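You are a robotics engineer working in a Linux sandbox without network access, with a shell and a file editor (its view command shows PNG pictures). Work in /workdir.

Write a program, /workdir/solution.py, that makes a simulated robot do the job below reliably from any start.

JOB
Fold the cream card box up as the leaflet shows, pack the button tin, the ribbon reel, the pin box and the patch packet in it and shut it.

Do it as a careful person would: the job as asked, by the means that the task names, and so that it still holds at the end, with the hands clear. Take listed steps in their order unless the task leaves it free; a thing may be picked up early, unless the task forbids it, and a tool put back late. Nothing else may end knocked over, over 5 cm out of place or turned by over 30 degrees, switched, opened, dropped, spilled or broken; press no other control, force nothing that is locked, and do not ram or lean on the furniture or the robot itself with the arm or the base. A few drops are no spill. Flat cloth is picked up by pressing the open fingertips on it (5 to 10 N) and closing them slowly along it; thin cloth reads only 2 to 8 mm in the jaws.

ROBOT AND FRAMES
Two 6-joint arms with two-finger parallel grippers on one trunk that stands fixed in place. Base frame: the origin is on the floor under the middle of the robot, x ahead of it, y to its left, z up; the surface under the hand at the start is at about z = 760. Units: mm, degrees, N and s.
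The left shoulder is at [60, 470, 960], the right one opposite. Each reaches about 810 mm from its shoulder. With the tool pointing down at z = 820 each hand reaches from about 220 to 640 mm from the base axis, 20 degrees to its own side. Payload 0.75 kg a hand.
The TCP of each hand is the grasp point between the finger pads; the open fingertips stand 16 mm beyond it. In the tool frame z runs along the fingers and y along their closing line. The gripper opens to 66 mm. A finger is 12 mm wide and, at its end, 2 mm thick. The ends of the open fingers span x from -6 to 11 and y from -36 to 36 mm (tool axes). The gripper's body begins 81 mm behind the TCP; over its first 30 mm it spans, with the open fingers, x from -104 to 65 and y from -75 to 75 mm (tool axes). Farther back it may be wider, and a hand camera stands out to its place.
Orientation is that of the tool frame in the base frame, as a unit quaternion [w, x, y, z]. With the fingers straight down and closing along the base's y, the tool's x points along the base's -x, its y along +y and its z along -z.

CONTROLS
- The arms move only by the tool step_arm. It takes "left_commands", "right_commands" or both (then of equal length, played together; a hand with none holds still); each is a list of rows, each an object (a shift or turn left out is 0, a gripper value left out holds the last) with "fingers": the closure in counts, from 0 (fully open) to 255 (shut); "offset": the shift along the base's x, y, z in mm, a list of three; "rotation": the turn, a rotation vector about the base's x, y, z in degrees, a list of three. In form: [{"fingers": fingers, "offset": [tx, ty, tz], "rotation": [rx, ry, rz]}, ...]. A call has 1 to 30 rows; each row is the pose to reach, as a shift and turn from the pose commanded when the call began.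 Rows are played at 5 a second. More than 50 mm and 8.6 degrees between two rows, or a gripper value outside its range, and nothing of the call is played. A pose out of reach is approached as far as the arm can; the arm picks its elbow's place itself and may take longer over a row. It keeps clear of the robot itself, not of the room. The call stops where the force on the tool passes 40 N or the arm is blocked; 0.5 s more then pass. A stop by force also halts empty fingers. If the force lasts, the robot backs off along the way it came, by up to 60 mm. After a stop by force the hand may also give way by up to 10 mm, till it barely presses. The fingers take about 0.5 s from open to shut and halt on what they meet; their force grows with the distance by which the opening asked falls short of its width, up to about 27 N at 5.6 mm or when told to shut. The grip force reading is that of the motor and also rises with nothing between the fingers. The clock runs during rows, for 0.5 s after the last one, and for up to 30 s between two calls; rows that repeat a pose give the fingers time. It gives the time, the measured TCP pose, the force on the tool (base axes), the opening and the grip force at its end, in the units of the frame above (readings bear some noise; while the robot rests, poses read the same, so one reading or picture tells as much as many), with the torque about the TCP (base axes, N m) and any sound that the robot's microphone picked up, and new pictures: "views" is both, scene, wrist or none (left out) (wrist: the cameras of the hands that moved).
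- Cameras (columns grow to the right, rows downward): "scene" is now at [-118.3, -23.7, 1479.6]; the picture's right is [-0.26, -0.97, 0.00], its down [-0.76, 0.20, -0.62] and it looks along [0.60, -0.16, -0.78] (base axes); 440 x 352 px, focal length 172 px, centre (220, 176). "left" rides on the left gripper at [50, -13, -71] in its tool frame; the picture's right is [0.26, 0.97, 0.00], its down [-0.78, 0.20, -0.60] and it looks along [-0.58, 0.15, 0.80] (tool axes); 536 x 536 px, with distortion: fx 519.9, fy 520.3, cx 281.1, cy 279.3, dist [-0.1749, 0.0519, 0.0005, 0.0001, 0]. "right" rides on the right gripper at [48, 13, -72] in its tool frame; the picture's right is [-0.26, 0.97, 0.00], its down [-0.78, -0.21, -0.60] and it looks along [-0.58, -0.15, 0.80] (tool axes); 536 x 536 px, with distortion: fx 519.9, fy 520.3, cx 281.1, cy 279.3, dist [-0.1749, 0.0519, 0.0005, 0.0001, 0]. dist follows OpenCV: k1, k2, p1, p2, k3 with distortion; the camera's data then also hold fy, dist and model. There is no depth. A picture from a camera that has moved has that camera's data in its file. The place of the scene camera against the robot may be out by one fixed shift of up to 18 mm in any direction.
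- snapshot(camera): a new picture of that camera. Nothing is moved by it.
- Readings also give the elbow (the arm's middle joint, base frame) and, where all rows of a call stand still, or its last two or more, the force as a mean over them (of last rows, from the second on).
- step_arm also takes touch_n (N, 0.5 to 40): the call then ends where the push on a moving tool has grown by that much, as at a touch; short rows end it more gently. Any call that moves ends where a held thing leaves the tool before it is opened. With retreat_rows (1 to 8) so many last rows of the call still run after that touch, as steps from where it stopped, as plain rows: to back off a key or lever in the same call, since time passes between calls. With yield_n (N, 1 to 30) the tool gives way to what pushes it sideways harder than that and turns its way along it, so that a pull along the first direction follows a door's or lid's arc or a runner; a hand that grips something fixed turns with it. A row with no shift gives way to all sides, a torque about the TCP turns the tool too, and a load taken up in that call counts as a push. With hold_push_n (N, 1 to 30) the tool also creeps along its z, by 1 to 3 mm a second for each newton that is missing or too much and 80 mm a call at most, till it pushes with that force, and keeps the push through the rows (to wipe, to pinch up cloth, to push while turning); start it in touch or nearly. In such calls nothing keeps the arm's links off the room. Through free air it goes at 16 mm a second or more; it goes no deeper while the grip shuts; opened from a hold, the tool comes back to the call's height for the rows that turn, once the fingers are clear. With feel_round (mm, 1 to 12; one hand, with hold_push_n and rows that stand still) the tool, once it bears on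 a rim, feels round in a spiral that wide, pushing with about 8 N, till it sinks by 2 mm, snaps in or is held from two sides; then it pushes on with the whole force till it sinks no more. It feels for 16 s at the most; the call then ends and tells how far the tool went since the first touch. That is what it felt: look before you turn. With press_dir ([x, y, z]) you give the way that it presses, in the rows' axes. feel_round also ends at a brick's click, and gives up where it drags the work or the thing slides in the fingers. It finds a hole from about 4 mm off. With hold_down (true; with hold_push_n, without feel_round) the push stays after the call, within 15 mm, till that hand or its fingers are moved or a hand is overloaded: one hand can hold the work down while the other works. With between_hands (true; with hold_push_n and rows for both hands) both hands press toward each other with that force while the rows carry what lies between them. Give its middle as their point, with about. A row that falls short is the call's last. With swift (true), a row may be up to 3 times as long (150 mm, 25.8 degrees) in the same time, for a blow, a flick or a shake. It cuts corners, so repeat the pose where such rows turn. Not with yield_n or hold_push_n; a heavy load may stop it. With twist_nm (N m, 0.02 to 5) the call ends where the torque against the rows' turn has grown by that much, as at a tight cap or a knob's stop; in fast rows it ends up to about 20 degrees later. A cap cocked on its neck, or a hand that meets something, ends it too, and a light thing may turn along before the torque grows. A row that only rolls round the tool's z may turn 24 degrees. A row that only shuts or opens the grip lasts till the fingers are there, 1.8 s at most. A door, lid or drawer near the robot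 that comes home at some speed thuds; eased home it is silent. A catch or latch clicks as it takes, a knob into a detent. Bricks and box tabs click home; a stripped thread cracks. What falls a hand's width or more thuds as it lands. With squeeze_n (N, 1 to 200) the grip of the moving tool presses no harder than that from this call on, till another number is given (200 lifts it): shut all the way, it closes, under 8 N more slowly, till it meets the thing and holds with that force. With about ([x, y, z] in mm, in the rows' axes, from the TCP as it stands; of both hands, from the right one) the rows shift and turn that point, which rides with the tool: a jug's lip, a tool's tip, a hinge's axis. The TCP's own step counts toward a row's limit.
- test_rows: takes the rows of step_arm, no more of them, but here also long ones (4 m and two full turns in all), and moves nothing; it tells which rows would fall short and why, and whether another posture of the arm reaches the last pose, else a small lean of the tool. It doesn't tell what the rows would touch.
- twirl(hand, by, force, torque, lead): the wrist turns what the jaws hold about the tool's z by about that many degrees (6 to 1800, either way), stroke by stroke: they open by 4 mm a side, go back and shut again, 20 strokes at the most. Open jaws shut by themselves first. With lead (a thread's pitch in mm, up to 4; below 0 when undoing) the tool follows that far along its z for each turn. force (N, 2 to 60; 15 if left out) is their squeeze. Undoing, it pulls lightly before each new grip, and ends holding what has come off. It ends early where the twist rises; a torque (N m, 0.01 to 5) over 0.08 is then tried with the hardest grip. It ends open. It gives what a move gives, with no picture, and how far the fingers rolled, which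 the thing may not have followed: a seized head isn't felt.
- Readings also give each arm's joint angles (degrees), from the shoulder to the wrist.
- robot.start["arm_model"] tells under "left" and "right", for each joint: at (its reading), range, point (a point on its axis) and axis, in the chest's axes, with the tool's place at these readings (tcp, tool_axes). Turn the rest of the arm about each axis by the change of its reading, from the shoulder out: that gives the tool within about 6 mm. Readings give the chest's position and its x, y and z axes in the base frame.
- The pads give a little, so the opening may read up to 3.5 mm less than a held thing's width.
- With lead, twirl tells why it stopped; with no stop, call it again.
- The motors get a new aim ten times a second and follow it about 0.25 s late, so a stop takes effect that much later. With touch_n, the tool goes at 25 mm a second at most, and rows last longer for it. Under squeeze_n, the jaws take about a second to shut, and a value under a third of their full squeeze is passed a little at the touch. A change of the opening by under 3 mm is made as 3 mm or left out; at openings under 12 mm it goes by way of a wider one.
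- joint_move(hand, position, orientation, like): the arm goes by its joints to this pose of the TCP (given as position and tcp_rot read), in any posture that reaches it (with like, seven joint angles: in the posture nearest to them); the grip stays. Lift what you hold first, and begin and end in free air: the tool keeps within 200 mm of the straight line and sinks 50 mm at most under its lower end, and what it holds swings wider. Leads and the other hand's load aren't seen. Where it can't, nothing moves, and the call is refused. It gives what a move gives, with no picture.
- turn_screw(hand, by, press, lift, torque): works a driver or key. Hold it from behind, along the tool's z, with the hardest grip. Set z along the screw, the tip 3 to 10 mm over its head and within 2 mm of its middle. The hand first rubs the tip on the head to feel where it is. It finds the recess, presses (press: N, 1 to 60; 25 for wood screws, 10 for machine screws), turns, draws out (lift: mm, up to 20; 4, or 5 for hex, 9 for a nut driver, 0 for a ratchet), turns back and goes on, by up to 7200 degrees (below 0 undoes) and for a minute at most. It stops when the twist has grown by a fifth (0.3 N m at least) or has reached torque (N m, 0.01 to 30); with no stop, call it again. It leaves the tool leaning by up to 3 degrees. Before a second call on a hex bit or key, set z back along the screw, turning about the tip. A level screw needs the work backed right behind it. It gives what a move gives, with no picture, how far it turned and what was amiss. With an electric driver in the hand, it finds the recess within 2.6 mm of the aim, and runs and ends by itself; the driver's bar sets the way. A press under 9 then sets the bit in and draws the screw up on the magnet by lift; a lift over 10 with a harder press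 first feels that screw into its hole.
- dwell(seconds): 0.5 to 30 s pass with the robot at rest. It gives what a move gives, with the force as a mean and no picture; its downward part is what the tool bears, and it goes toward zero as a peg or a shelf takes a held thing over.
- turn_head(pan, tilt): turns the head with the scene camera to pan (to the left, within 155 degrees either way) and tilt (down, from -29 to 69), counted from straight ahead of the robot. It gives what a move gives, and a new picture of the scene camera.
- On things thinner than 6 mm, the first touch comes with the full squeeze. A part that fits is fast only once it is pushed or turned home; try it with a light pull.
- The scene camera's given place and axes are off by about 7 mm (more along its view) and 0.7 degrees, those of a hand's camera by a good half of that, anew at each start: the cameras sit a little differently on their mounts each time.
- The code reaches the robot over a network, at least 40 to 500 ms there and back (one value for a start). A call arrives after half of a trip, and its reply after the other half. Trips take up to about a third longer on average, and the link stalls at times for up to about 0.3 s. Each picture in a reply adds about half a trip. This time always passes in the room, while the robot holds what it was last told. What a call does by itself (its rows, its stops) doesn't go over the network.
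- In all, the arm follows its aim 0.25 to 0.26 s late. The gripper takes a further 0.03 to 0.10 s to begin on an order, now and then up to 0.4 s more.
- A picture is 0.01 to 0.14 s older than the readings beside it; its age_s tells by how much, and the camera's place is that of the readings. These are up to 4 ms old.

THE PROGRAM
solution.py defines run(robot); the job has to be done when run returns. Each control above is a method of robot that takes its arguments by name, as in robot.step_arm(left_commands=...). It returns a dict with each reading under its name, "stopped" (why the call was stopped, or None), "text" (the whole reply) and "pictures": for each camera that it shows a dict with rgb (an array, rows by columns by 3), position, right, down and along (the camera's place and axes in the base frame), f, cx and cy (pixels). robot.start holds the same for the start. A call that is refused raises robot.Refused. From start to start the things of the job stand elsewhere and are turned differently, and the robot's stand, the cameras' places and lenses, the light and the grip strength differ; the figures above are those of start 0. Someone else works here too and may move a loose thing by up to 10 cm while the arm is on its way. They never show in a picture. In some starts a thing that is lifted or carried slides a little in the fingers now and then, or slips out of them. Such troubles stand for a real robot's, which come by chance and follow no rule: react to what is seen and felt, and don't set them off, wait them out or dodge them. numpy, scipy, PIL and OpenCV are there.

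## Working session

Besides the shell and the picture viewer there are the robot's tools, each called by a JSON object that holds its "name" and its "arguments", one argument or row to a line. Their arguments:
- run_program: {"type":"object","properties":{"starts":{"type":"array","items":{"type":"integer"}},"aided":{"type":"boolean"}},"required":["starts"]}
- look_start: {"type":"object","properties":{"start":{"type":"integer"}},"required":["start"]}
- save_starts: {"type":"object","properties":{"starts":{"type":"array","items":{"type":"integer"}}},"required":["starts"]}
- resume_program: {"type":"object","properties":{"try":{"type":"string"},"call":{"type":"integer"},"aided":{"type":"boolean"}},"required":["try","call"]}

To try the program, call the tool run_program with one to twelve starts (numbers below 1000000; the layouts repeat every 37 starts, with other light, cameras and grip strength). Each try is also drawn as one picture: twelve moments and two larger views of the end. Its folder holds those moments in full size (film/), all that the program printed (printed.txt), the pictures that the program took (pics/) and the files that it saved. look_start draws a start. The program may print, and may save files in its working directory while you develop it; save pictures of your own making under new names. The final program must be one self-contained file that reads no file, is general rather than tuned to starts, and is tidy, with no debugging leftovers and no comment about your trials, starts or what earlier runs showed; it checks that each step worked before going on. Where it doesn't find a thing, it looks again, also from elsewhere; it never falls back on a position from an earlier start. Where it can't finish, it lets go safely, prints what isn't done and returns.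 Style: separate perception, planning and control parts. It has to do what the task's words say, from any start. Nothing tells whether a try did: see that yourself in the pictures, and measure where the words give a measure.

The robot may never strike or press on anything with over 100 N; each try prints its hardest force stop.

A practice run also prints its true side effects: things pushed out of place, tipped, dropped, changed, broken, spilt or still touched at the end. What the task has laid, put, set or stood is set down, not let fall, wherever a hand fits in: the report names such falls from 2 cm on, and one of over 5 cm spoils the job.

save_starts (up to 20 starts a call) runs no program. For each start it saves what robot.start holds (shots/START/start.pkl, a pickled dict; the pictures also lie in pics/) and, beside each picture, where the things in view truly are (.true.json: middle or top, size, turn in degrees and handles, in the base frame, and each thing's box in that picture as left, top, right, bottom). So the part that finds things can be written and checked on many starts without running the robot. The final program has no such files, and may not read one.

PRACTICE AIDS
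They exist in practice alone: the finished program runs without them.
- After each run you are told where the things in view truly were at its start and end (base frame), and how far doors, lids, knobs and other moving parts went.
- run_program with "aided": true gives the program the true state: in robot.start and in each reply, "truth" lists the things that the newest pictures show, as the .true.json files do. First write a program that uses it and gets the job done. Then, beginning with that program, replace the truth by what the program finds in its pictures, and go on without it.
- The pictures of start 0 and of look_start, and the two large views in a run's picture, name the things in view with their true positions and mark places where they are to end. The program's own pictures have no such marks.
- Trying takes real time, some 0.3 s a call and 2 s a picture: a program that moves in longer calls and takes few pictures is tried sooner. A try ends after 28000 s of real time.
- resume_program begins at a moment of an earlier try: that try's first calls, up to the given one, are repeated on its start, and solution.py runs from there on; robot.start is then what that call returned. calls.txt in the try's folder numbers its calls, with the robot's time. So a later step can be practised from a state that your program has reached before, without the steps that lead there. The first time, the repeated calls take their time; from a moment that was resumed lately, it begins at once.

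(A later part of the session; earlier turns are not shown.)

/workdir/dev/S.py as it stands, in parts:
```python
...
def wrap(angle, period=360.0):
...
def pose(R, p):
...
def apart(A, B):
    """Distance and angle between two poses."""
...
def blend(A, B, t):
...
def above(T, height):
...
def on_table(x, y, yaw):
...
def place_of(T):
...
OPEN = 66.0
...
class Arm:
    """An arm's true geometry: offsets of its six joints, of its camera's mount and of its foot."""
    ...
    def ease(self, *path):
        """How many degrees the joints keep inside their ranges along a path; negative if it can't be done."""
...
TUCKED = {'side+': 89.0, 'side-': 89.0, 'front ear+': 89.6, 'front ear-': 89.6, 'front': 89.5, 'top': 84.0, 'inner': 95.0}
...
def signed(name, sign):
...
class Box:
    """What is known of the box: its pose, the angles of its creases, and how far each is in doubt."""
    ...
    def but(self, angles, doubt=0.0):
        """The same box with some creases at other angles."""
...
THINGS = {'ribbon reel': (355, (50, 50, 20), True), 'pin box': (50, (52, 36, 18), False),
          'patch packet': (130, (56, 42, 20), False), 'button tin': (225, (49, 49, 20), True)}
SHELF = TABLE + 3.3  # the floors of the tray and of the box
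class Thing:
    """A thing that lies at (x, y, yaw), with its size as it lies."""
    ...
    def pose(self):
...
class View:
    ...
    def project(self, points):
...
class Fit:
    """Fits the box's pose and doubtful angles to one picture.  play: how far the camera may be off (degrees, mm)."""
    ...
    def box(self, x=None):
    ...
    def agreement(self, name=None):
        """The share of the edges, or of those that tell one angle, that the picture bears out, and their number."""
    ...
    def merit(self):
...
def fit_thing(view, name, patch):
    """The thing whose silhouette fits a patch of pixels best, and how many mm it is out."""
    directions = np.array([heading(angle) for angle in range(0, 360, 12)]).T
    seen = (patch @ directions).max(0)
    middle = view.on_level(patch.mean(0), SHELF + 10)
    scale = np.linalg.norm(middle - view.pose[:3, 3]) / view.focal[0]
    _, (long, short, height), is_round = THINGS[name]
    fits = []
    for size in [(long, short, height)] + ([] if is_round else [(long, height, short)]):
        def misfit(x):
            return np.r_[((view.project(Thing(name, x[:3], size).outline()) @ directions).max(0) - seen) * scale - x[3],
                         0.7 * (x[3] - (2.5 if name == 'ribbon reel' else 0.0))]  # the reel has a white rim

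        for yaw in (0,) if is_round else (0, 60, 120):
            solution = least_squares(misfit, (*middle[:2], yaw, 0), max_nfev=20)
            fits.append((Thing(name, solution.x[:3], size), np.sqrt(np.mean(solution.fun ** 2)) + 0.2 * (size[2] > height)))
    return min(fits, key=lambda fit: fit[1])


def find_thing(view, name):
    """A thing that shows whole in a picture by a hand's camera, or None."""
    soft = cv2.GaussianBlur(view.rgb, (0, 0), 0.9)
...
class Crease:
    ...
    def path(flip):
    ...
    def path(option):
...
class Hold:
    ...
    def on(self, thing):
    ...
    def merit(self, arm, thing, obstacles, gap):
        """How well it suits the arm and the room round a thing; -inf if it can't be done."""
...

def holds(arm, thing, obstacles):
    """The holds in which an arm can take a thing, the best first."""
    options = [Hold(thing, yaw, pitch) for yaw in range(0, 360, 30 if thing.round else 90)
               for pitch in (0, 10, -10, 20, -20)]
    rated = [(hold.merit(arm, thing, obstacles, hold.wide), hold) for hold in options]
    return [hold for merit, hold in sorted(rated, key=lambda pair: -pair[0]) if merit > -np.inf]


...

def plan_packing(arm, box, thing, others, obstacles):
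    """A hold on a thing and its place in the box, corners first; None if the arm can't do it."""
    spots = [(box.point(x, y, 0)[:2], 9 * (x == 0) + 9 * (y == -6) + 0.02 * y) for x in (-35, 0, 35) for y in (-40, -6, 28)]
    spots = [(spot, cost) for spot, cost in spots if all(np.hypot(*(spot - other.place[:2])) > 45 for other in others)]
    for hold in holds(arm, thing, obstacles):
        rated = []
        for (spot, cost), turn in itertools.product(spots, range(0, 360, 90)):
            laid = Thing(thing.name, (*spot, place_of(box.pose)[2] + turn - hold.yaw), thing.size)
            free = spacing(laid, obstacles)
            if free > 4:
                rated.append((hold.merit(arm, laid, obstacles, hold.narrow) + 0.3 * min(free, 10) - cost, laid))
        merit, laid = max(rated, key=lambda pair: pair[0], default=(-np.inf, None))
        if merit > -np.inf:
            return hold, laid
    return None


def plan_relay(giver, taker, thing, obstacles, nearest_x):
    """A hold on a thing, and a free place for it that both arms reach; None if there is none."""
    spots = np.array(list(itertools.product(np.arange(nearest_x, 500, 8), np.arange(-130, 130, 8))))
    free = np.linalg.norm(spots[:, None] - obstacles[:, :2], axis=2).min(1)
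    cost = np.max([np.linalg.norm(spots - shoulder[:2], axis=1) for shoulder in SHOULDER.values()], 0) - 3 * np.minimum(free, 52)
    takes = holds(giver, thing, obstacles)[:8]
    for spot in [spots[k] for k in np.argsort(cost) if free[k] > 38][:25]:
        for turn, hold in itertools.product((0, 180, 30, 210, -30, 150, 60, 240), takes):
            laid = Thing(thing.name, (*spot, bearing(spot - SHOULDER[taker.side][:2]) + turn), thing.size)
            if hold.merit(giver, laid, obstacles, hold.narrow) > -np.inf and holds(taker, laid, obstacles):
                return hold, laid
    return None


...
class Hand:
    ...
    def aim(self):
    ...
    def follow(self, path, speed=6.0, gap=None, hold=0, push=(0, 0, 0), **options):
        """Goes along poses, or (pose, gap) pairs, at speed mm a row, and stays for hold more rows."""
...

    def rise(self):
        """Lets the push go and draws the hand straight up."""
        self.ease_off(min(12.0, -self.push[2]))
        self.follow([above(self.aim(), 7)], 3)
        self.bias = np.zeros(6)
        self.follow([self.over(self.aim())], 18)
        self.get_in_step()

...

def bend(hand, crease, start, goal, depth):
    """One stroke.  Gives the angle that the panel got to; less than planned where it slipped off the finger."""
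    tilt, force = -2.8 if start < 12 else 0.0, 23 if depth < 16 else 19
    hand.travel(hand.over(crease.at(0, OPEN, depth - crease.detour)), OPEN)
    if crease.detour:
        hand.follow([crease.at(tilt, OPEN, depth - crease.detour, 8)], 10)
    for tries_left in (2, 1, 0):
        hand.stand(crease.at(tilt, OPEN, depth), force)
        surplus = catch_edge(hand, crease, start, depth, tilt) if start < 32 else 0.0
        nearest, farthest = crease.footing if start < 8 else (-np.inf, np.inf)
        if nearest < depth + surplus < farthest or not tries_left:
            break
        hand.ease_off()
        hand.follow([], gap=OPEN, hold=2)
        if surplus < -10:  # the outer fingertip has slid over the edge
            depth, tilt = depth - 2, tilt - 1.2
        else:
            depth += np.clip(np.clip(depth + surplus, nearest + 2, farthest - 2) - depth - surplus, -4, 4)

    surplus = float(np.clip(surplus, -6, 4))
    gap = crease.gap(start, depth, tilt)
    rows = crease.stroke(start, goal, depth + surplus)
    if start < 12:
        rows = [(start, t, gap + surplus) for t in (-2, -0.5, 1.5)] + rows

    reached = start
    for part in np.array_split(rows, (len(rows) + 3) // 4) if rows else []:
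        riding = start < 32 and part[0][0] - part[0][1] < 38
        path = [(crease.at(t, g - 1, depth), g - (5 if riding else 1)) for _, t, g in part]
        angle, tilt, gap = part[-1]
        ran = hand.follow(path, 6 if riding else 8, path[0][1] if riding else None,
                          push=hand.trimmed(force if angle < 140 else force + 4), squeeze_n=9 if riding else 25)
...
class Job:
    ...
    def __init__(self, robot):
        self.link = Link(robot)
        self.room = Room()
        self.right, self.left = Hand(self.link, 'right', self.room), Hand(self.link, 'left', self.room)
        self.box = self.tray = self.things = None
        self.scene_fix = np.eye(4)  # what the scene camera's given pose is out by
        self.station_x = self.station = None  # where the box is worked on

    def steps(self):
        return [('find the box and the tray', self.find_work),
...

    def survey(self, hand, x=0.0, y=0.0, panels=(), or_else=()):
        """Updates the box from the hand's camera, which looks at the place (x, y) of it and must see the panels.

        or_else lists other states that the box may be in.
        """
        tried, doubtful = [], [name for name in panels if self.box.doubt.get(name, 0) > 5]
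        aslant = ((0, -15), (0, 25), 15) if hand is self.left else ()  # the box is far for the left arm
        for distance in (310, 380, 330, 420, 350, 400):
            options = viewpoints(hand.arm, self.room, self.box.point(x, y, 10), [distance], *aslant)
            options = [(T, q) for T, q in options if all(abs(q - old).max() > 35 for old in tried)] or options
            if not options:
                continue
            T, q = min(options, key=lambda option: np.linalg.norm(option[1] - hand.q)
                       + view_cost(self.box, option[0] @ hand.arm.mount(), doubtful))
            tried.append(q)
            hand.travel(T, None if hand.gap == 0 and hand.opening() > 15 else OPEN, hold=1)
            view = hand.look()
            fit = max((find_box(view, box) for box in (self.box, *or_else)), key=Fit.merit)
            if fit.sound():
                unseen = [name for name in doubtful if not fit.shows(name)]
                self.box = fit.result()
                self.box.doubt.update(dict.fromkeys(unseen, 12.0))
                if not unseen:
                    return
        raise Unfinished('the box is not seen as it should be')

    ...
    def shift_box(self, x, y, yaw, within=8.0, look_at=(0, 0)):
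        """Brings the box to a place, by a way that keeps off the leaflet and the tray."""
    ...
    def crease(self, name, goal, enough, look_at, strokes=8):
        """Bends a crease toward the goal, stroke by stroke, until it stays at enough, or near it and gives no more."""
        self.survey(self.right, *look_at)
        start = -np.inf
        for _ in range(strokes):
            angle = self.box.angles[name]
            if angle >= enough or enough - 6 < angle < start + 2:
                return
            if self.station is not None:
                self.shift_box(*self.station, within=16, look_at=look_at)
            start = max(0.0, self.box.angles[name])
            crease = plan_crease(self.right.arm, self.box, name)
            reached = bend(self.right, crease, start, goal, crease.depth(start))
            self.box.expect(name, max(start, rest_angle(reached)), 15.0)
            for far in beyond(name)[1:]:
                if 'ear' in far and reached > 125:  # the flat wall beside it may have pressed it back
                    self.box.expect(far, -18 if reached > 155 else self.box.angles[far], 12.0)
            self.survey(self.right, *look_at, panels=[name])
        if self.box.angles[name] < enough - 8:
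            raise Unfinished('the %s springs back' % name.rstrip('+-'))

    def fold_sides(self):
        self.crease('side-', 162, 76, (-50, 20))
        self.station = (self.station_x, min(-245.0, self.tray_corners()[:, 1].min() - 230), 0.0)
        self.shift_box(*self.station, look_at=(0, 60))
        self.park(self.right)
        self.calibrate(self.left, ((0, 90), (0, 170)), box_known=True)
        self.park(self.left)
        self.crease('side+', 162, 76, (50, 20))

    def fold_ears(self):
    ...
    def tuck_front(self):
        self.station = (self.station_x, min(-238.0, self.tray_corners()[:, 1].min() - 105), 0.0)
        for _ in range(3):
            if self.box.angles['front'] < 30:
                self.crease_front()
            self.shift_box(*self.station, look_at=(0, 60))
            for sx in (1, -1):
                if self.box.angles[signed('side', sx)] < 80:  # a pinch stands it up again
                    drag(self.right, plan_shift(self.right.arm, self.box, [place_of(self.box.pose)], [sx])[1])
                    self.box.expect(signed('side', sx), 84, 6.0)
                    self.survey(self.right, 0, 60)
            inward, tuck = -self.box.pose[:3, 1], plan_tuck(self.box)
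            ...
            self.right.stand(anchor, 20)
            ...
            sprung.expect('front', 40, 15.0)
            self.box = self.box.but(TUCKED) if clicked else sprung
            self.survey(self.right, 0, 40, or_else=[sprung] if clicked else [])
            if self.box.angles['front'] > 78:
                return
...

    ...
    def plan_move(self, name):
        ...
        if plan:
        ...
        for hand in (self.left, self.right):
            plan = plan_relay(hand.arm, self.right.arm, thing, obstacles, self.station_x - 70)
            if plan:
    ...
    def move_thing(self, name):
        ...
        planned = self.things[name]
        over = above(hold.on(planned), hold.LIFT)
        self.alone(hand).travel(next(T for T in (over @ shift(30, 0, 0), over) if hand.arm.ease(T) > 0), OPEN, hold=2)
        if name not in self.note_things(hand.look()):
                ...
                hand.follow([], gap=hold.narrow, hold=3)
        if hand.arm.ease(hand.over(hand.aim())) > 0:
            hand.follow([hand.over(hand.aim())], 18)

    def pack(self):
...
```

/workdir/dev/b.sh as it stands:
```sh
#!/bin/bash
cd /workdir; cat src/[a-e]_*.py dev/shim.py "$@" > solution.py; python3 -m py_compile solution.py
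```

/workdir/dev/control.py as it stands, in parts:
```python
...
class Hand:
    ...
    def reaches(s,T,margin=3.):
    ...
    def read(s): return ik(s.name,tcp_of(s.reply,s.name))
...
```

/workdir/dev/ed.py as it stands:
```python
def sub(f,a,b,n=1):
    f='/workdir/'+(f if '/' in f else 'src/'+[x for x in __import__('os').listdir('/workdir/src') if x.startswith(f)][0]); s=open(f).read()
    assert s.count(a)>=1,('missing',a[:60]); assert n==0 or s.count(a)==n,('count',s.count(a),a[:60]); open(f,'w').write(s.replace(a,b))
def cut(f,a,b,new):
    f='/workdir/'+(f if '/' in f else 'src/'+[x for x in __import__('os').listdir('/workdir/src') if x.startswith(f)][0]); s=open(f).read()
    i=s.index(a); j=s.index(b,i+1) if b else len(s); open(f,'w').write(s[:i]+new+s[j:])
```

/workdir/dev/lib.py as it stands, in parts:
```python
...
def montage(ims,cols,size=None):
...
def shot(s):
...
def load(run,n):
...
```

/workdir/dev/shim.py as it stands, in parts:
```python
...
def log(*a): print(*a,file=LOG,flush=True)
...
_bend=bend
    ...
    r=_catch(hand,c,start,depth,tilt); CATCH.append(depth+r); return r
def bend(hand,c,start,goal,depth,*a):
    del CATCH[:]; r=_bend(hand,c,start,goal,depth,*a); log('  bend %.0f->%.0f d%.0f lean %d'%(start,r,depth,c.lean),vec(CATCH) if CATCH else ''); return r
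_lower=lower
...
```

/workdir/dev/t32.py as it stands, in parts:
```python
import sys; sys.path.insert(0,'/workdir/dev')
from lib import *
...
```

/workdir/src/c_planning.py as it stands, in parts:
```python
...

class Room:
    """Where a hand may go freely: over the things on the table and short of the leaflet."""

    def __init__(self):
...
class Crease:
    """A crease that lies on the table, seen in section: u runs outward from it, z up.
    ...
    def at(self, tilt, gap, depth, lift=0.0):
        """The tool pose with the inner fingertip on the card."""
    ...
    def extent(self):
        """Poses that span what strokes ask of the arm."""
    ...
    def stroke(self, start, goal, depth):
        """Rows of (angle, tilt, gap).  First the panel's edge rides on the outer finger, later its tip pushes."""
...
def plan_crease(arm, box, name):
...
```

```bash
cd /workdir; grep -A60 "^CK raise_lid" runs/091_start13/log.txt | cut -c1-200; cat runs/091_start13/printed.txt | head
```

```text
CK raise_lid 1576.4 front=90 top=81 s-=91 inner=98 fe-=90 s+=90 fe+=90 back=26 be-=91 w-=98 be+=92 lid=-1 w+=98 flap=52
 t1585 things v72 box[385 -13 -11][0 -4] packet[487 54 -11][1 -4] tin[470 -30 -1][1 -4]
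 t1593 things v73 box[387 -13 168][2 -4] tin[472 -31 1][3 -5]
  take pin box r 0 c0 True g34.8/12
  put [369 -250 -3] True g44.7
 t1632 things v74 box[368 -250 -2][0 -4]
 t1634 r v75 [404 -212 -2] [1 -4 -0] 0.66/374 lid=-1(+8 0.0)
 t1644 things v76 reel[400 74 -0][-2 -1] packet[488 53 -12][2 -5] tin[470 -31 2][1 -5]
 t1651 things v77 packet[489 56 -11][3 -2] tin[472 -28 3][3 -2]
  take button tin r 60 c3 True g47.3/13
  put [437 -254 28] True g57.2
 t1690 things v78 tin[436 -256 -3][-0 -2]
 t1691 r v79 [403 -210 -2] [-0 -2 -0] 0.68/346 
 t1703 things v80 reel[406 73 -8][4 -2] packet[488 57 -11][2 -1]
 t1717 things v81 reel[403 71 -0][1 -4]
  take ribbon reel r 210 c6 True g48.9/12
  put [369 -180 -122] True g58.8
 t1755 things v82 reel[369 -182 -0][0 -4] box[367 -250 -2][-1 -4] tin[437 -259 -2][1 -5]
 t1758 r v83 [396 -209 -3] [-7 -1 -1] 0.57/282 
 t1772 things v84 packet[488 54 -12][2 -4]
 t1784 things v85 
 t1796 things v86 
 t1798 things v87 
 t1810 things v88 
 t1814 things v89 box[367 -251 -2][-1 -5]
 t1817 things v90 reel[370 -183 -1][1 -5] box[368 -250 -2][-0 -4] tin[438 -260 6][2 -6]
 t1820 things v91 box[367 -251 -1][-1 -5] tin[436 -262 3][-0 -8]
 t1823 things v92 reel[371 -182 0][2 -4]
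 t1826 things v93 reel[370 -183 5][1 -5] tin[435 -258 -5][-1 -4]
 t1830 things v94 
 t1839 things v95 
 t1842 things v96 
 t1858 things v97 packet[443 21 -11][1 -4]
 t1869 things v98 
 t1871 things v99 
 t1886 things v100 packet[444 21 -11][2 -4]
 t1897 things v101 
 t1899 things v102 
 t1914 things v103 packet[444 21 -11][2 -4]
 t1925 things v104 
 t1927 things v105 
 t1942 things v106 packet[444 21 169][2 -4]
 t1953 things v107 
 t1955 things v108 
 t1970 things v109 packet[443 21 169][1 -4]
 t1981 things v110 
 t1983 things v111 
 t1998 things v112 packet[444 21 -11][2 -4]
 t2009 things v113 
 t2011 things v114 
 t2026 things v115 packet[443 21 -11][1 -4]
 t2037 things v116 
 t2039 things v117 
 t2054 things v118 packet[444 21 169][2 -4]
 t2065 things v119 
 t2067 things v120 
 t2082 things v121 packet[444 21 169][2 -4]
 t2093 things v122 
 t2095 things v123 
 t2110 things v124 packet[444 21 -11][2 -4]
 t2121 things v125 
FAIL they do not all stay in the box
The right hand stays where it is: a pose is out of the right hand's reach.
```

```bash
cd /workdir; python3 - <<'E'
import sys; sys.path.insert(0,'/workdir/dev')
from lib import *
ims=[]
for n in (85,98,99,100,101,102):
    v,b,d=load('091_start13',n); im=(255*(v.rgb/255.)**.6).astype(np.uint8)[:,:,::-1].copy(); im[v.free==0]//=2
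    t=d['things']['patch packet']; uv=v.project(np.array(t['centre'])); cv2.circle(im,tuple(int(x) for x in uv),5,(255,0,255),2); cv2.putText(im,'%d %s'%(n,d['side']),(10,30),0,1,(0,255,255),2); ims.append(im); print(n,d['side'],t['centre'],t.get('tilt'),t.get('size'),v.pose[:3,3])
montage(ims,3,400)
E
```

```text
85 left [442.0, 25.0, 774.0] 0 [56.0, 42.0, 20.0] [488.7 -12.  945.5]
98 right [442.0, 25.0, 774.0] 0 [56.0, 42.0, 20.0] [466.3  55.  937. ]
99 right [442.0, 25.0, 774.0] 0 [56.0, 42.0, 20.0] [ 487.9   24.  1040.7]
100 right [442.0, 25.0, 774.0] 0 [56.0, 42.0, 20.0] [ 448.1  -21.2 1041.2]
101 right [442.0, 25.0, 774.0] 0 [56.0, 42.0, 20.0] [463.8  54.2 938.8]
102 right [442.0, 25.0, 774.0] 0 [56.0, 42.0, 20.0] [ 488.1   25.  1040.8]
```

View /workdir/v/a.png

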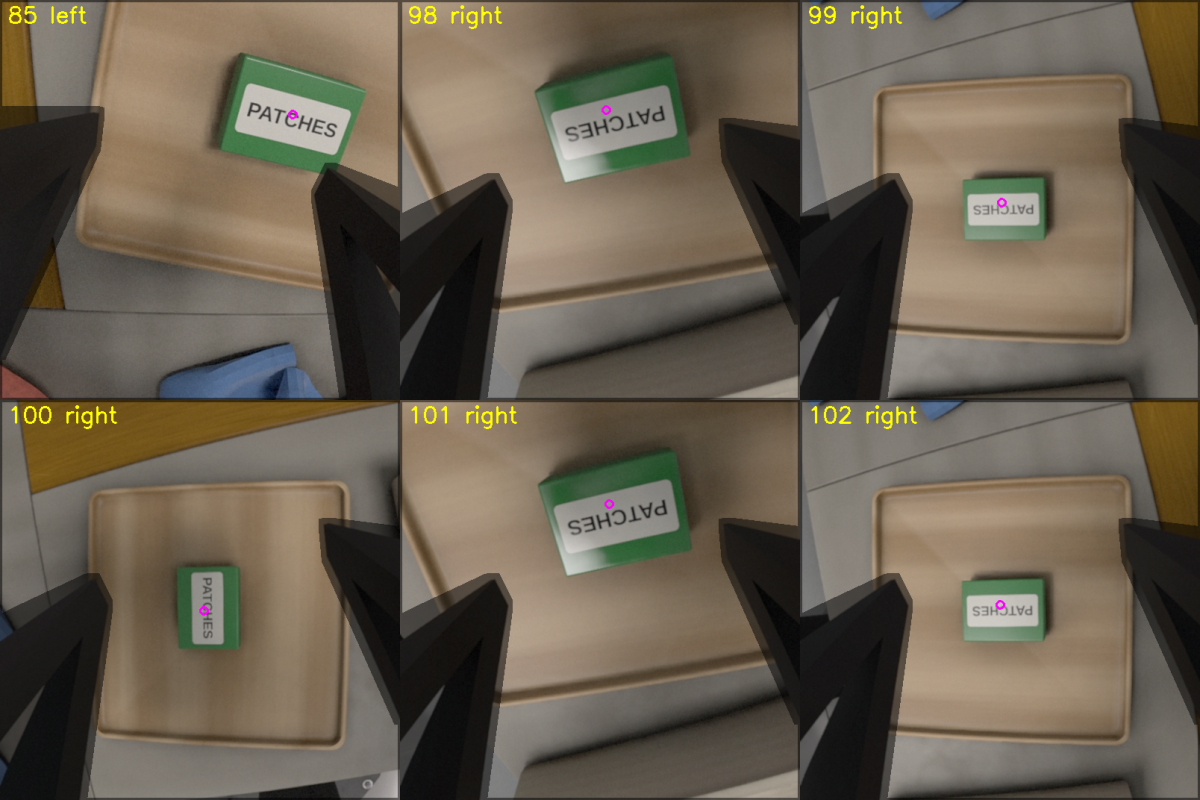

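```bash
cd /workdir; cat > dev/tt.py <<'E'
import sys; sys.path.insert(0,'/workdir/dev')
from lib import *
from multiprocessing import Pool
jobs=[]
for f in sorted(glob.glob('/workdir/runs/091*/log.txt')):
    jobs+=[(f.split('/')[-2],int(n)) for n in re.findall(r'things v(\d+)',open(f).read())]
def one(j):
    v,b,d=load(*j); out=[]
    for name in THINGS:
        t=find_thing(v,name); tr=d['things'][name]
        if t: out.append((j,name,t.place[:2]-tr['centre'][:2],0 if t.round else wrap(t.place[2]-tr['yaw'],180),t.size[2]>25,t.place))
    return out
res={(r[0],r[1]):r[2:] for rs in Pool(2).map(one,jobs) for r in rs}
pickle.dump(res,open('/workdir/dev/tt_%s.pkl'%sys.argv[1],'wb')); print(len(jobs),len(res))
if len(sys.argv)>2:
    old=pickle.load(open('/workdir/dev/tt_%s.pkl'%sys.argv[2],'rb'))
    print('lost',[k for k in old if k not in res])
    for k in res:
        if k not in old: print('new',k,res[k][0],'%.0f'%res[k][1],res[k][2])
        elif abs(res[k][0]-old[k][0]).max()>1.5 or abs(res[k][1]-old[k][1])>4 or res[k][2]!=old[k][2]: print('moved',k,old[k][0],res[k][0],'%.0f %.0f'%(old[k][1],res[k][1]),res[k][2])
    print('yaw rms old/new',[np.sqrt(np.mean([v[1]**2 for v in r.values() if v[1]])) for r in (old,res)])
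E
time python3 dev/tt.py old
cd dev; cat > p1.py <<'E'
from ed import *
sub('b',"""            solution = least_squares(misfit, (*middle[:2], yaw, 0), max_nfev=20)
            fits.append((Thing(name, solution.x[:3], size), np.sqrt(np.mean(solution.fun ** 2)) + 0.2 * (size[2] > height)))
""","""            solution = least_squares(misfit, (*middle[:2], yaw, 0), max_nfev=20)
            error = np.sqrt(np.mean(solution.fun ** 2))
            if 1.5 < error < 4:  # glare may have taken the colour from a corner
                solution = least_squares(misfit, solution.x, loss='cauchy', max_nfev=30)
                error = min(error, 0.8 + np.percentile(abs(solution.fun), 75))
            fits.append((Thing(name, solution.x[:3], size), error + 0.2 * (size[2] > height)))
""")
E
python3 p1.py; cd ..; python3 dev/tt.py new old
```

```text
191 250
191 262
lost []
new (('091_start13', 98), 'patch packet') [ 2.2 -4.7] -1 False
new (('091_start13', 101), 'patch packet') [ 2.  -4.6] -1 False
new (('091_start13', 104), 'patch packet') [ 2.1 -5. ] -1 False
new (('091_start13', 107), 'patch packet') [ 2.  -4.6] -1 False
new (('091_start13', 110), 'patch packet') [ 1.9 -4.7] -1 False
new (('091_start13', 113), 'patch packet') [ 1.9 -4.6] -1 False
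new (('091_start13', 116), 'patch packet') [ 2.  -4.8] -1 False
new (('091_start13', 119), 'patch packet') [ 1.8 -4.7] -1 False
new (('091_start13', 122), 'patch packet') [ 2.1 -4.7] -1 False
new (('091_start13', 125), 'patch packet') [ 2.1 -4.8] -1 False
new (('091_start13', 128), 'patch packet') [ 1.9 -5. ] -1 False
new (('091_start13', 131), 'patch packet') [ 2.1 -4.5] -1 False
yaw rms old/new [np.float64(0.8713238215165241), np.float64(0.89286332105898)]
real	0m11.394s
user	0m20.144s
sys	0m1.450s
```

```bash
cd /workdir/dev; cat > p1.py <<'E'
from ed import *
# holds vary after a failure
sub('c','''def holds(arm, thing, obstacles):
    """The holds in which an arm can take a thing, the best first."""''','''def holds(arm, thing, obstacles, tried=()):
    """The holds in which an arm can take a thing, the best first; those like the tool poses tried come late."""''')
sub('c','''    rated = [(hold.merit(arm, thing, obstacles, hold.wide), hold) for hold in options]
''','''    rated = [(hold.merit(arm, thing, obstacles, hold.wide)
              - 20 * sum(np.less(apart(hold.on(thing), T), 15).all() for T in tried), hold) for hold in options]
''')
sub('c','def plan_packing(arm, box, thing, others, obstacles):','def plan_packing(arm, box, thing, others, obstacles, tried):')
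sub('c','    for hold in holds(arm, thing, obstacles):','    for hold in holds(arm, thing, obstacles, tried):')
sub('c','def plan_relay(giver, taker, thing, obstacles, nearest_x):','def plan_relay(giver, taker, thing, obstacles, tried, nearest_x):')
sub('c','takes = holds(giver, thing, obstacles)[:8]','takes = holds(giver, thing, obstacles, tried)[:8]')
sub('e','thing, others, obstacles)','thing, others, obstacles, self.tried)')
sub('e','thing, obstacles, self.station_x - 70)','thing, obstacles, self.tried, self.station_x - 70)')
sub('e','''  # where the box is worked on
''','''  # where the box is worked on
        self.tried = []  # tool poses in which a hand has set out to take a thing
''')
sub('e','''        over = above(hold.on(planned), hold.LIFT)
''','''        self.tried.append(hold.on(planned))
        over = above(hold.on(planned), hold.LIFT)
''')
sub('e','''        if hand.arm.ease(hand.over(hand.aim())) > 0:
            hand.follow([hand.over(hand.aim())], 18)
''','''        hand.follow([hand.toward(hand.over(hand.aim()))], 18)
''')
sub('d','''    def rise(self):''','''    def toward(self, T):
        """The farthest pose on the way to T that the arm reaches."""
        steps = [blend(self.aim(), T, t) for t in np.linspace(1, 0, 11)]
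        return next((step for step in steps if self.arm.ease(step) > -3), steps[-1])

    def rise(self):''')
sub('d','''        self.follow([above(self.aim(), 7)], 3)
        self.bias = np.zeros(6)
        self.follow([self.over(self.aim())], 18)''','''        self.follow([self.toward(above(self.aim(), 7))], 3)
        self.bias = np.zeros(6)
        self.follow([self.toward(self.over(self.aim()))], 18)''')
# tuck judged by share
sub('e','''panels=(), or_else=()):''','''panels=(), or_else=(), judge=Fit.merit):''')
sub('e','''or_else lists other states that the box may be in.''','''or_else lists other states that the box may be in; the one whose fit the judge rates highest is taken.''')
sub('e','''*or_else)), key=Fit.merit)''','''*or_else)), key=judge)''')
sub('e','''            self.box = self.box.but(TUCKED) if clicked else sprung
            self.survey(self.right, 0, 40, or_else=[sprung] if clicked else [])
''','''            self.box, mistrust = self.box.but(TUCKED), 0.0 if clicked else 0.12
            self.survey(self.right, 0, 40, or_else=[sprung],
                        judge=lambda fit: fit.agreement()[0] - mistrust * (fit.prior.angles['front'] > 78))
''')
E
python3 p1.py; cd ..; cat runs/091_start14/log.txt | cut -c1-200; tail -22 runs/091_start4/log.txt | cut -c1-200
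```

```text
 t57 cal right [0.0 0.4 -0.1 -0.4 1.7 1.2 -0.0 0.1 0.1 -0.9 -1.9 8.1] [-5.4 -1.7 -0.5]
CK find_work 66.5 
 t71 r v11 [342 -205 4] [-5 -1 -1] 0.83/108 
  SHORT right  an: row 4 (row 4: the arm would meet the robot's body; short by 5.0 mm and 0.0 degrees)
  SHORT right  an: row 1 (row 1: the arm would meet the robot's body; short by 4.0 mm and 0.0 degrees)
  SHORT right  an: row 1 (row 1: the arm would meet the robot's body; short by 5.0 mm and 0.0 degrees)
  SHORT right  an: row 2 (row 2: the arm would meet the robot's body; short by 3.0 mm and 0.0 degrees)
  SHORT right  an: row 2 (row 2: the arm would meet the robot's body; short by 3.0 mm and 1.0 degrees)
  SHORT right  an: row 2 (row 2: the arm would meet the robot's body; short by 4.0 mm and 1.0 degrees)
  SHORT right  an: row 2 (row 2: the arm would meet the robot's body; short by 4.0 mm and 1.0 degrees)
  SHORT right  an: row 2 (row 2: the arm would meet the robot's body; short by 3.0 mm and 1.0 degrees)
  SHORT right  an: row 2 (row 2: the arm would meet the robot's body; short by 4.0 mm and 1.0 degrees)
  SHORT right  an: row 5 (row 5: the arm would meet the robot's body; short by 3.0 mm and 1.0 degrees)
  SHORT right  an: row 2 (row 2: the arm would meet the robot's body; short by 4.0 mm and 1.0 degrees)
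  SHORT right  an: row 2 (row 2: the arm would meet the robot's body; short by 3.0 mm and 1.0 degrees)
  bend 0->40 d8 lean 0 [-12.8 -10.8 -16.5]
 t152 r v13(x2) [341 -203 4] [-6 1 -1] 0.90/137 s-=0(-1 0.8)
  SHORT right  an: row 4 (row 4: the arm would meet the robot's body; short by 7.0 mm and 0.0 degrees)
  SHORT right  an: row 1 (row 1: the arm would meet the robot's body; short by 4.0 mm and 0.0 degrees)
  SHORT right  an: row 1 (row 1: the arm would meet the robot's body; short by 5.0 mm and 0.0 degrees)
  SHORT right  an: row 3 (row 3: the arm would meet the robot's body; short by 5.0 mm and 0.0 degrees)
  SHORT right  an: row 2 (row 2: the arm would meet the robot's body; short by 4.0 mm and 1.0 degrees)
  SHORT right  an: row 2 (row 2: the arm would meet the robot's body; short by 4.0 mm and 1.0 degrees)
  SHORT right  an: row 2 (row 2: the arm would meet the robot's body; short by 3.0 mm and 1.0 degrees)
  SHORT right  an: row 2 (row 2: the arm would meet the robot's body; short by 5.0 mm and 1.0 degrees)
  SHORT right  an: row 2 (row 2: the arm would meet the robot's body; short by 3.0 mm and 1.0 degrees)
  SHORT right  an: row 2 (row 2: the arm would meet the robot's body; short by 4.0 mm and 1.0 degrees)
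  SHORT right  an: row 2 (row 2: the arm would meet the robot's body; short by 4.0 mm and 1.0 degrees)
  bend 0->40 d8 lean 0 [-10.6 -10.8 -13.4]
 t230 r v14 [342 -203 4] [-5 1 -1] 0.82/130 s-=0(-1 0.6)
  SHORT right  an: row 4 (row 4: the arm would meet the robot's body; short by 6.0 mm and 0.0 degrees)
  SHORT right  an: row 1 (row 1: the arm would meet the robot's body; short by 5.0 mm and 0.0 degrees)
  SHORT right  an: row 1 (row 1: the arm would meet the robot's body; short by 5.0 mm and 0.0 degrees)
  SHORT right  an: row 2 (row 2: the arm would meet the robot's body; short by 4.0 mm and 0.0 degrees)
  SHORT right  an: row 2 (row 2: the arm would meet the robot's body; short by 4.0 mm and 1.0 degrees)
  SHORT right  an: row 2 (row 2: the arm would meet the robot's body; short by 4.0 mm and 1.0 degrees)
  SHORT right  an: row 2 (row 2: the arm would meet the robot's body; short by 3.0 mm and 1.0 degrees)
  SHORT right  an: row 2 (row 2: the arm would meet the robot's body; short by 4.0 mm and 1.0 degrees)
  SHORT right  an: row 2 (row 2: the arm would meet the robot's body; short by 4.0 mm and 1.0 degrees)
  SHORT right  an: row 2 (row 2: the arm would meet the robot's body; short by 4.0 mm and 1.0 degrees)
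  SHORT right  an: row 2 (row 2: the arm would meet the robot's body; short by 3.0 mm and 1.0 degrees)
  bend 0->40 d8 lean 0 [-7.8 -10.8 -13.4]
 t305 r v15 [341 -203 4] [-6 1 -1] 0.83/130 s-=0(-0 0.6)
  SHORT right  an: row 4 (row 4: the arm would meet the robot's body; short by 8.0 mm and 0.0 degrees)
  SHORT right  an: row 1 (row 1: the arm would meet the robot's body; short by 5.0 mm and 0.0 degrees)
  SHORT right  an: row 1 (row 1: the arm would meet the robot's body; short by 5.0 mm and 0.0 degrees)
  SHORT right  an: row 2 (row 2: the arm would meet the robot's body; short by 4.0 mm and 0.0 degrees)
  SHORT right  an: row 2 (row 2: the arm would meet the robot's body; short by 4.0 mm and 1.0 degrees)
  SHORT right  an: row 2 (row 2: the arm would meet the robot's body; short by 4.0 mm and 1.0 degrees)
  SHORT right  an: row 2 (row 2: the arm would meet the robot's body; short by 4.0 mm and 1.0 degrees)
  SHORT right  an: row 2 (row 2: the arm would meet the robot's body; short by 3.0 mm and 1.0 degrees)
  SHORT right  an: row 2 (row 2: the arm would meet the robot's body; short by 4.0 mm and 1.0 degrees)
  SHORT right  an: row 2 (row 2: the arm would meet the robot's body; short by 4.0 mm and 1.0 degrees)
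  SHORT right  an: row 2 (row 2: the arm would meet the robot's body; short by 4.0 mm and 1.0 degrees)
  bend 0->40 d8 lean 0 [-7.8 -10.8 -25.8]
 t382 r v16 [341 -202 5] [-6 2 -0] 0.84/130 s-=0(-0 0.6)
  SHORT right  an: row 4 (row 4: the arm would meet the robot's body; short by 5.0 mm and 0.0 degrees)
  SHORT right  an: row 1 (row 1: the arm would meet the robot's body; short by 5.0 mm and 0.0 degrees)
  SHORT right  an: row 1 (row 1: the arm would meet the robot's body; short by 5.0 mm and 0.0 degrees)
  SHORT right  an: row 2 (row 2: the arm would meet the robot's body; short by 4.0 mm and 0.0 degrees)
  SHORT right  an: row 2 (row 2: the arm would meet the robot's body; short by 4.0 mm and 1.0 degrees)
  SHORT right  an: row 2 (row 2: the arm would meet the robot's body; short by 4.0 mm and 1.0 degrees)
  SHORT right  an: row 2 (row 2: the arm would meet the robot's body; short by 4.0 mm and 1.0 degrees)
  SHORT right  an: row 2 (row 2: the arm would meet the robot's body; short by 4.0 mm and 1.0 degrees)
  SHORT right  an: row 3 (row 3: the arm would meet the robot's body; short by 5.0 mm and 1.0 degrees)
  SHORT right  an: row 2 (row 2: the arm would meet the robot's body; short by 3.0 mm and 1.0 degrees)
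  SHORT right  an: row 2 (row 2: the arm would meet the robot's body; short by 4.0 mm and 1.0 degrees)
  bend 0->40 d8 lean 0 [-10.3 -10.8 -16.5]
 t458 r v17 [341 -203 5] [-6 1 -0] 0.84/130 s-=0(-0 0.6)
  SHORT right  an: row 4 (row 4: the arm would meet the robot's body; short by 6.0 mm and 0.0 degrees)
  SHORT right  an: row 1 (row 1: the arm would meet the robot's body; short by 5.0 mm and 0.0 degrees)
  SHORT right  an: row 1 (row 1: the arm would meet the robot's body; short by 4.0 mm and 0.0 degrees)
  SHORT right  an: row 2 (row 2: the arm would meet the robot's body; short by 3.0 mm and 0.0 degrees)
  SHORT right  an: row 2 (row 2: the arm would meet the robot's body; short by 4.0 mm and 1.0 degrees)
  SHORT right  an: row 2 (row 2: the arm would meet the robot's body; short by 4.0 mm and 1.0 degrees)
  SHORT right  an: row 2 (row 2: the arm would meet the robot's body; short by 3.0 mm and 1.0 degrees)
  SHORT right  an: row 2 (row 2: the arm would meet the robot's body; short by 4.0 mm and 1.0 degrees)
  SHORT right  an: row 2 (row 2: the arm would meet the robot's body; short by 3.0 mm and 1.0 degrees)
  SHORT right  an: row 2 (row 2: the arm would meet the robot's body; short by 3.0 mm and 1.0 degrees)
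  SHORT right  an: row 2 (row 2: the arm would meet the robot's body; short by 4.0 mm and 1.0 degrees)
  bend 0->40 d8 lean 0 [-19.6 -13.6 -12.8]
 t533 r v18 [341 -203 4] [-6 1 -1] 0.84/129 s-=0(-0 0.6)
  SHORT right  an: row 4 (row 4: the arm would meet the robot's body; short by 5.0 mm and 0.0 degrees)
  SHORT right  an: row 1 (row 1: the arm would meet the robot's body; short by 5.0 mm and 0.0 degrees)
  SHORT right  an: row 1 (row 1: the arm would meet the robot's body; short by 5.0 mm and 0.0 degrees)
  SHORT right  an: row 2 (row 2: the arm would meet the robot's body; short by 4.0 mm and 0.0 degrees)
  SHORT right  an: row 2 (row 2: the arm would meet the robot's body; short by 4.0 mm and 1.0 degrees)
  SHORT right  an: row 2 (row 2: the arm would meet the robot's body; short by 4.0 mm and 1.0 degrees)
  SHORT right  an: row 2 (row 2: the arm would meet the robot's body; short by 4.0 mm and 1.0 degrees)
  SHORT right  an: row 6 (row 6: the arm would meet the robot's body; short by 3.0 mm and 1.0 degrees)
  SHORT right  an: row 2 (row 2: the arm would meet the robot's body; short by 4.0 mm and 1.0 degrees)
  SHORT right  an: row 2 (row 2: the arm would meet the robot's body; short by 4.0 mm and 1.0 degrees)
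  SHORT right  an: row 2 (row 2: the arm would meet the robot's body; short by 4.0 mm and 1.0 degrees)
  SHORT right  an: row 2 (row 2: the arm would meet the robot's body; short by 4.0 mm and 1.0 degrees)
  bend 0->40 d8 lean 0 [-10.0 -16.1 -16.2]
 t615 r v20(x2) [341 -203 4] [-6 1 -1] 0.91/135 s-=0(-1 0.8)
  SHORT right  an: row 4 (row 4: the arm would meet the robot's body; short by 9.0 mm and 0.0 degrees)
  SHORT right  an: row 1 (row 1: the arm would meet the robot's body; short by 3.0 mm and 0.0 degrees)
  SHORT right  an: row 1 (row 1: the arm would meet the robot's body; short by 5.0 mm and 0.0 degrees)
  SHORT right  an: row 2 (row 2: the arm would meet the robot's body; short by 4.0 mm and 0.0 degrees)
  SHORT right  an: row 2 (row 2: the arm would meet the robot's body; short by 4.0 mm and 1.0 degrees)
  SHORT right  an: row 2 (row 2: the arm would meet the robot's body; short by 4.0 mm and 1.0 degrees)
  SHORT right  an: row 2 (row 2: the arm would meet the robot's body; short by 4.0 mm and 1.0 degrees)
  SHORT right  an: row 2 (row 2: the arm would meet the robot's body; short by 4.0 mm and 1.0 degrees)
  SHORT right  an: row 2 (row 2: the arm would meet the robot's body; short by 4.0 mm and 1.0 degrees)
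  SHORT right  an: row 6 (row 6: the arm would meet the robot's body; short by 3.0 mm and 1.0 degrees)
  SHORT right  an: row 2 (row 2: the arm would meet the robot's body; short by 4.0 mm and 1.0 degrees)
  SHORT right  an: row 2 (row 2: the arm would meet the robot's body; short by 3.0 mm and 1.0 degrees)
  bend 0->40 d8 lean 0 [-7.5 -10.8 -13.4]
 t692 r v21 [341 -203 4] [-6 1 -1] 0.82/130 s-=0(-0 0.6)
FAIL Unfinished('the side springs back') [('fold_sides', 1849), ('crease', 1846)]
END 702.1 
 t1122 r v57 [377 -242 -4] [3 -3 0] 0.82/264 w+=88(-1 1.0)
  bend 87->176 d48 lean -16 
 t1148 r v58 [374 -242 -4] [4 -3 -0] 0.73/260 w+=99(-6 0.6)
  bend 93->176 d48 lean -16 
 t1180 r v59 [373 -244 -5] [4 -4 -1] 0.74/266 w+=102(-1 0.6)
 t1184 r v60 [373 -241 -4] [4 -1 -0] 0.71/251 
  SHORT right  an: row 7 (row 7: the arm would meet the robot's body; short by 10.0 mm and 0.0 degrees)
  SHORT right  an: row 1 (row 1: the arm would meet the robot's body; short by 4.0 mm and 0.0 degrees)
  SHORT right  an: row 1 (row 1: the arm would meet the robot's body; short by 5.0 mm and 0.0 degrees)
  SHORT right  an: row 2 (row 2: the arm would meet the robot's body; short by 3.0 mm and 0.0 degrees)
  SHORT right  an: row 3 (row 3: the arm would meet the robot's body; short by 4.0 mm and 1.0 degrees)
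  SHORT right  an: row 3 (row 3: the arm would meet the robot's body; short by 3.0 mm and 1.0 degrees)
  SHORT right  an: row 4 (row 4: the arm would meet the robot's body; short by 4.0 mm and 0.0 degrees)
  SHORT right  an: row 4 (row 4: the arm would meet the robot's body; short by 4.0 mm and 1.0 degrees)
  SHORT right  an: row 3 (row 3: the arm would meet the robot's body; short by 4.0 mm and 1.0 degrees)
  SHORT right  an: row 3 (row 3: the arm would meet the robot's body; short by 3.0 mm and 1.0 degrees)
  SHORT right  an: row 3 (row 3: the arm would meet the robot's body; short by 3.0 mm and 1.0 degrees)
  SHORT right  an: row 3 (row 3: the arm would meet the robot's body; short by 3.0 mm and 1.0 degrees)
  bend 0->45 d15 lean 0 [-2.5 -5.7 -6.1]
 t1283 r v66(x6) [372 -242 -5] [3 -2 -1] 0.75/307 w-=0(-8 0.0)
FAIL Unfinished('the box is not seen as it should be') [('crease_lid', 1912), ('crease', 1844), ('survey', 2192), ('survey', 1759)]
END 1298.5 fe-=90 front=90 top=81 inner=98 s-=89 fe+=90 s+=89 be-=76 be+=80 w+=102 flap=52
```

```bash
cd /workdir; grep -c SHORT runs/091_*/log.txt | tr '\n' ' '; echo; cut -c1-160 runs/091_start10/log.txt | head -30; grep -h "bend 0->" runs/091_*/log.txt | grep -v "d-1" | sort | uniq -c | sort -k4,4 | awk '{$1=$1};1' | cut -c1-60 | tr '\n' ';'
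```

```text
runs/091_start0/log.txt:0 runs/091_start1/log.txt:0 runs/091_start10/log.txt:0 runs/091_start13/log.txt:0 runs/091_start14/log.txt:91 runs/091_start17/log.txt:0 runs/091_start3/log.txt:0 runs/091_start30/log.txt:0 runs/091_start4/log.txt:12 runs/091_start5/log.txt:0 runs/091_start6/log.txt:0 runs/091_start8/log.txt:0 
 t125 cal right [0.0 -0.1 -0.2 -1.9 -0.8 2.1 -0.1 -0.1 -0.1 3.4 -1.7 6.0] [6.6 -4.9 -0.4]
CK find_work 138.8 
 t141 r v18 [400 -159 -11] [6 -5 -0] 0.96/154 
  bend 0->50 d8 lean 0 [13.8]
 t176 r v19 [399 -158 -11] [5 -5 -0] 0.97/126 s-=0(-0 0.9)
  bend 0->50 d8 lean 0 [12.4]
 t210 r v20 [399 -157 -11] [5 -4 -0] 0.97/136 s-=0(+0 1.0)
  bend 0->50 d8 lean 0 [12.9]
 t241 r v21 [399 -157 -11] [6 -4 -0] 0.98/123 s-=0(+0 0.9)
  bend 0->35 d8 lean 0 [12.2]
 t274 r v22 [398 -158 -11] [5 -5 -0] 0.96/141 s-=0(+0 1.0)
  bend 0->35 d8 lean 0 [11.5]
 t307 r v23 [398 -157 -11] [6 -5 -0] 0.96/127 s-=0(+0 1.0)
  bend 0->50 d8 lean 0 [12.0]
 t341 r v24 [397 -157 -11] [5 -5 -0] 0.96/128 s-=0(+0 1.0)
  bend 0->50 d8 lean 0 [11.7]
 t374 r v25 [397 -157 -11] [6 -5 -0] 0.98/123 s-=0(-0 1.0)
  bend 0->50 d8 lean 0 [10.4]
 t409 r v26 [397 -156 -11] [5 -4 -0] 0.98/125 s-=1(+0 0.9)
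FAIL Unfinished('the side springs back') [('fold_sides', 1849), ('crease', 1846)]
END 418.4 s-=1
1 bend 0->35 d-0 lean 0 [-2.9];1 bend 0->35 d-0 lean 0 [-3.1];1 bend 0->45 d-0 lean 0 [-0.2];1 bend 0->45 d-0 lean 0 [-0.9];1 bend 0->45 d-0 lean 0 [-1.7];1 bend 0->45 d-0 lean 0 [-2.3];1 bend 0->40 d15 lean -16 [15.6];1 bend 0->45 d15 lean 0 [-2.5 -5.7 -6.1];1 bend 0->50 d15 lean 0 [9.3];1 bend 0->55 d15 lean -16 [11.4];1 bend 0->55 d15 lean -16 [11.5];1 bend 0->55 d15 lean -16 [13.8];1 bend 0->55 d15 lean -16 [14.9];1 bend 0->55 d15 lean -16 [15.2];1 bend 0->55 d15 lean -16 [15.5];1 bend 0->55 d15 lean -16 [16.2];1 bend 0->55 d15 lean 0 [11.4];1 bend 0->55 d15 lean 0 [11.9];1 bend 0->55 d15 lean 0 [13.2];1 bend 0->55 d15 lean 0 [16.0];1 bend 0->60 d15 lean -16 [16.4];1 bend 0->60 d15 lean -16 [17.1];1 bend 0->60 d15 lean 0 [16.5];2 bend 0->55 d15 lean 0 [14.6];1 bend 0->35 d16 lean 0 [7.8];1 bend 0->50 d16 lean 0 [10.2];1 bend 0->50 d16 lean 0 [10.3];1 bend 0->50 d16 lean 0 [10.7];1 bend 0->50 d16 lean 0 [8.4];1 bend 0->55 d16 lean 0 [11.7];1 bend 0->55 d16 lean 0 [12.3];2 bend 0->55 d16 lean 0 [11.5];1 bend 0->50 d7 lean 0 [2.1];1 bend 0->50 d7 lean 0 [3.4];1 bend 0->50 d7 lean 0 [4.5];1 bend 0->50 d7 lean 0 [5.2];1 bend 0->50 d7 lean 0 [5.3];1 bend 0->50 d7 lean 0 [6.5 2.6];4 bend 0->50 d7 lean 0 [4.8];1 bend 0->35 d8 lean -16 [7.8];1 bend 0->35 d8 lean -9 [7.9];1 bend 0->35 d8 lean 0 [11.5];1 bend 0->35 d8 lean 0 [12.2];1 bend 0->40 d8 lean 0 [-10.0 -16.1 -16.2];1 bend 0->40 d8 lean 0 [-10.3 -10.8 -16.5];1 bend 0->40 d8 lean 0 [-10.6 -10.8 -13.4];1 bend 0->40 d8 lean 0 [-12.8 -10.8 -16.5];1 bend 0->40 d8 lean 0 [-19.6 -13.6 -12.8];1 bend 0->40 d8 lean 0 [-7.5 -10.8 -13.4];1 bend 0->40 d8 lean 0 [-7.8 -10.8 -13.4];1 bend 0->40 d8 lean 0 [-7.8 -10.8 -25.8];1 bend 0->45 d8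 lean -16 [5.9];1 bend 0->45 d8 lean -9 [0.7 5.2];1 bend 0->45 d8 lean 0 [4.3];1 bend 0->45 d8 lean 0 [4.4];1 bend 0->45 d8 lean 0 [5.5];1 bend 0->45 d8 lean 0 [6.1];1 bend 0->45 d8 lean 0 [6.3];1 bend 0->50 d8 lean -16 [9.0];1 bend 0->50 d8 lean -9 [10.1];1 bend 0->50 d8 lean -9 [10.3];1 bend 0->50 d8 lean -9 [8.3];1 bend 0->50 d8 lean -9 [8.4];1 bend 0->50 d8 lean -9 [9.2];1 bend 0->50 d8 lean -9 [9.4];1 bend 0->50 d8 lean 0 [10.4];1 bend 0->50 d8 lean 0 [11.7];1 bend 0->50 d8 lean 0 [12.0];1 bend 0->50 d8 lean 0 [12.4];1 bend 0->50 d8 lean 0 [12.9];1 bend 0->50 d8 lean 0 [13.8];1 bend 0->50 d8 lean 0 [8.1];2 bend 0->45 d8 lean 0 [6.0];2 bend 0->50 d8 lean 0 [7.5];
```

```bash
cd /workdir/dev; cat > p1.py <<'E'
from ed import *
sub('d','''def bend(hand, crease, start, goal, depth):
    """One stroke.  Gives the angle that the panel got to; less than planned where it slipped off the finger."""
    tilt, force = -2.8 if start < 12 else 0.0, 23 if depth < 16 else 19
''','''def bend(hand, crease, start, goal, trim):
    """One stroke.  Gives the angle that the panel got to; less than planned where it slipped off the finger.

    At a flat panel the outer fingertip begins on the table; trim tilts the hand so that it begins a little higher.
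    """
    depth = crease.depth(start)
    tilt, force = trim - 2.8 if start < 12 else 0.0, 23 if depth < 16 else 19
''')
sub('d','''        if nearest < depth + surplus < farthest or not tries_left:
''','''        stuck = start < 12 and surplus > 3.2 and tilt < -1
        if (nearest < depth + surplus < farthest and not stuck) or not tries_left:
''')
sub('d','''            depth, tilt = depth - 2, tilt - 1.2
''','''            depth, tilt = depth - 2, tilt - 1.2
        elif stuck:  # it bears on the table so hard that it does not get to the edge
            tilt += 1.1
''')
sub('d','''for t in (-2, -0.5, 1.5)] + rows''','''for t in tilt + (1.5 - tilt) * np.array((0.2, 0.55, 1))] + rows''')
sub('e','''        start = -np.inf
        for _ in range(strokes):
''','''        start = -np.inf
        for trim in (0, 1.1, -1.1, 0, 2, -2, 0, 1.1)[:strokes]:
''')
sub('e','''                self.shift_box(*self.station, within=16, look_at=look_at)
''','''                cramped = Crease(self.box, name).at(0, OPEN, 8)[0, 3] < NEAREST_X
                self.shift_box(*self.station, within=7 if cramped else 16, look_at=look_at)
''')
sub('e','''            crease = plan_crease(self.right.arm, self.box, name)
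            reached = bend(self.right, crease, start, goal, crease.depth(start))
''','''            reached = bend(self.right, plan_crease(self.right.arm, self.box, name), start, goal, trim)
''')
sub('e','''        self.crease('side-', 162, 76, (-50, 20))
''','''        """A side that is up is a handle, by which the blank is drawn to where the other one is well reached."""
        first = 1 if Crease(self.box, 'side-').at(0, OPEN, 8)[0, 3] < NEAREST_X else -1
        self.crease(signed('side', first), 162, 76, (50 * first, 20))
''')
sub('e','''        self.crease('side+', 162, 76, (50, 20))
''','''        self.crease(signed('side', -first), 162, 76, (-50 * first, 20))
''')
sub('c','''

class Room:''','''NEAREST_X = 256.0  # nearer than this, a hand that works on the table comes close to the robot's trunk


class Room:''')
sub('dev/shim.py',"""def bend(hand,c,start,goal,depth,*a):
    del CATCH[:]; r=_bend(hand,c,start,goal,depth,*a); log('  bend %.0f->%.0f d%.0f lean %d'%(start,r,depth,c.lean)""","""def bend(hand,c,start,goal,*a):
    del CATCH[:]; r=_bend(hand,c,start,goal,*a); log('  bend %.0f->%.0f d%.0f lean %d'%(start,r,c.depth(start),c.lean)""")
E
python3 p1.py; cd ..; sed -n 5,12p src/c_planning.py; python3 - <<'E'
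import sys; sys.path.insert(0,'/workdir/dev')
from lib import *
for s in range(37):
    try: r,T=shot(s)
    except Exception as e: print(s,'none'); continue
    b=T['cream card box']; B=Box(on_table(*b['centre'][:2],b['yaw']-180)); x=Crease(B,'side-').at(0,OPEN,8)[0,3]
    if x<275:
        arm=Arm('right')
        try: c=plan_crease(arm,B,'side+'); e=arm.ease(*c.extent())
        except Unfinished: e=None
        print(s,place_of(B.pose),'%.0f'%x,e)
E
```

```text
# ======================================================================================

HULL = np.array([(x, y, -81) for x in (-104, 65) for y in (-75, 75)]
                + [(x, y, 17) for x in (-6, 11) for y in (-36, 36)] + [(0, 0, -200)], float)
NEAREST_X = 256.0  # nearer than this, a hand that works on the table comes close to the robot's trunk


class Room:
3 [ 382. -309.    2.] 260 16.35288018862991
11 [ 392. -350.   16.] 274 5.331871471378427
14 [ 347. -204.    5.] 226 16.09091158301745
16 [ 377. -151.    1.] 255 11.490344053658074
17 [ 392. -303.   -6.] 271 12.537504672656816
19 [ 395. -300.    0.] 274 17.98347276934173
31 [ 367. -157.    2.] 245 10.480241833106533
36 [ 389. -302.   -6.] 268 12.689474185380806
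```

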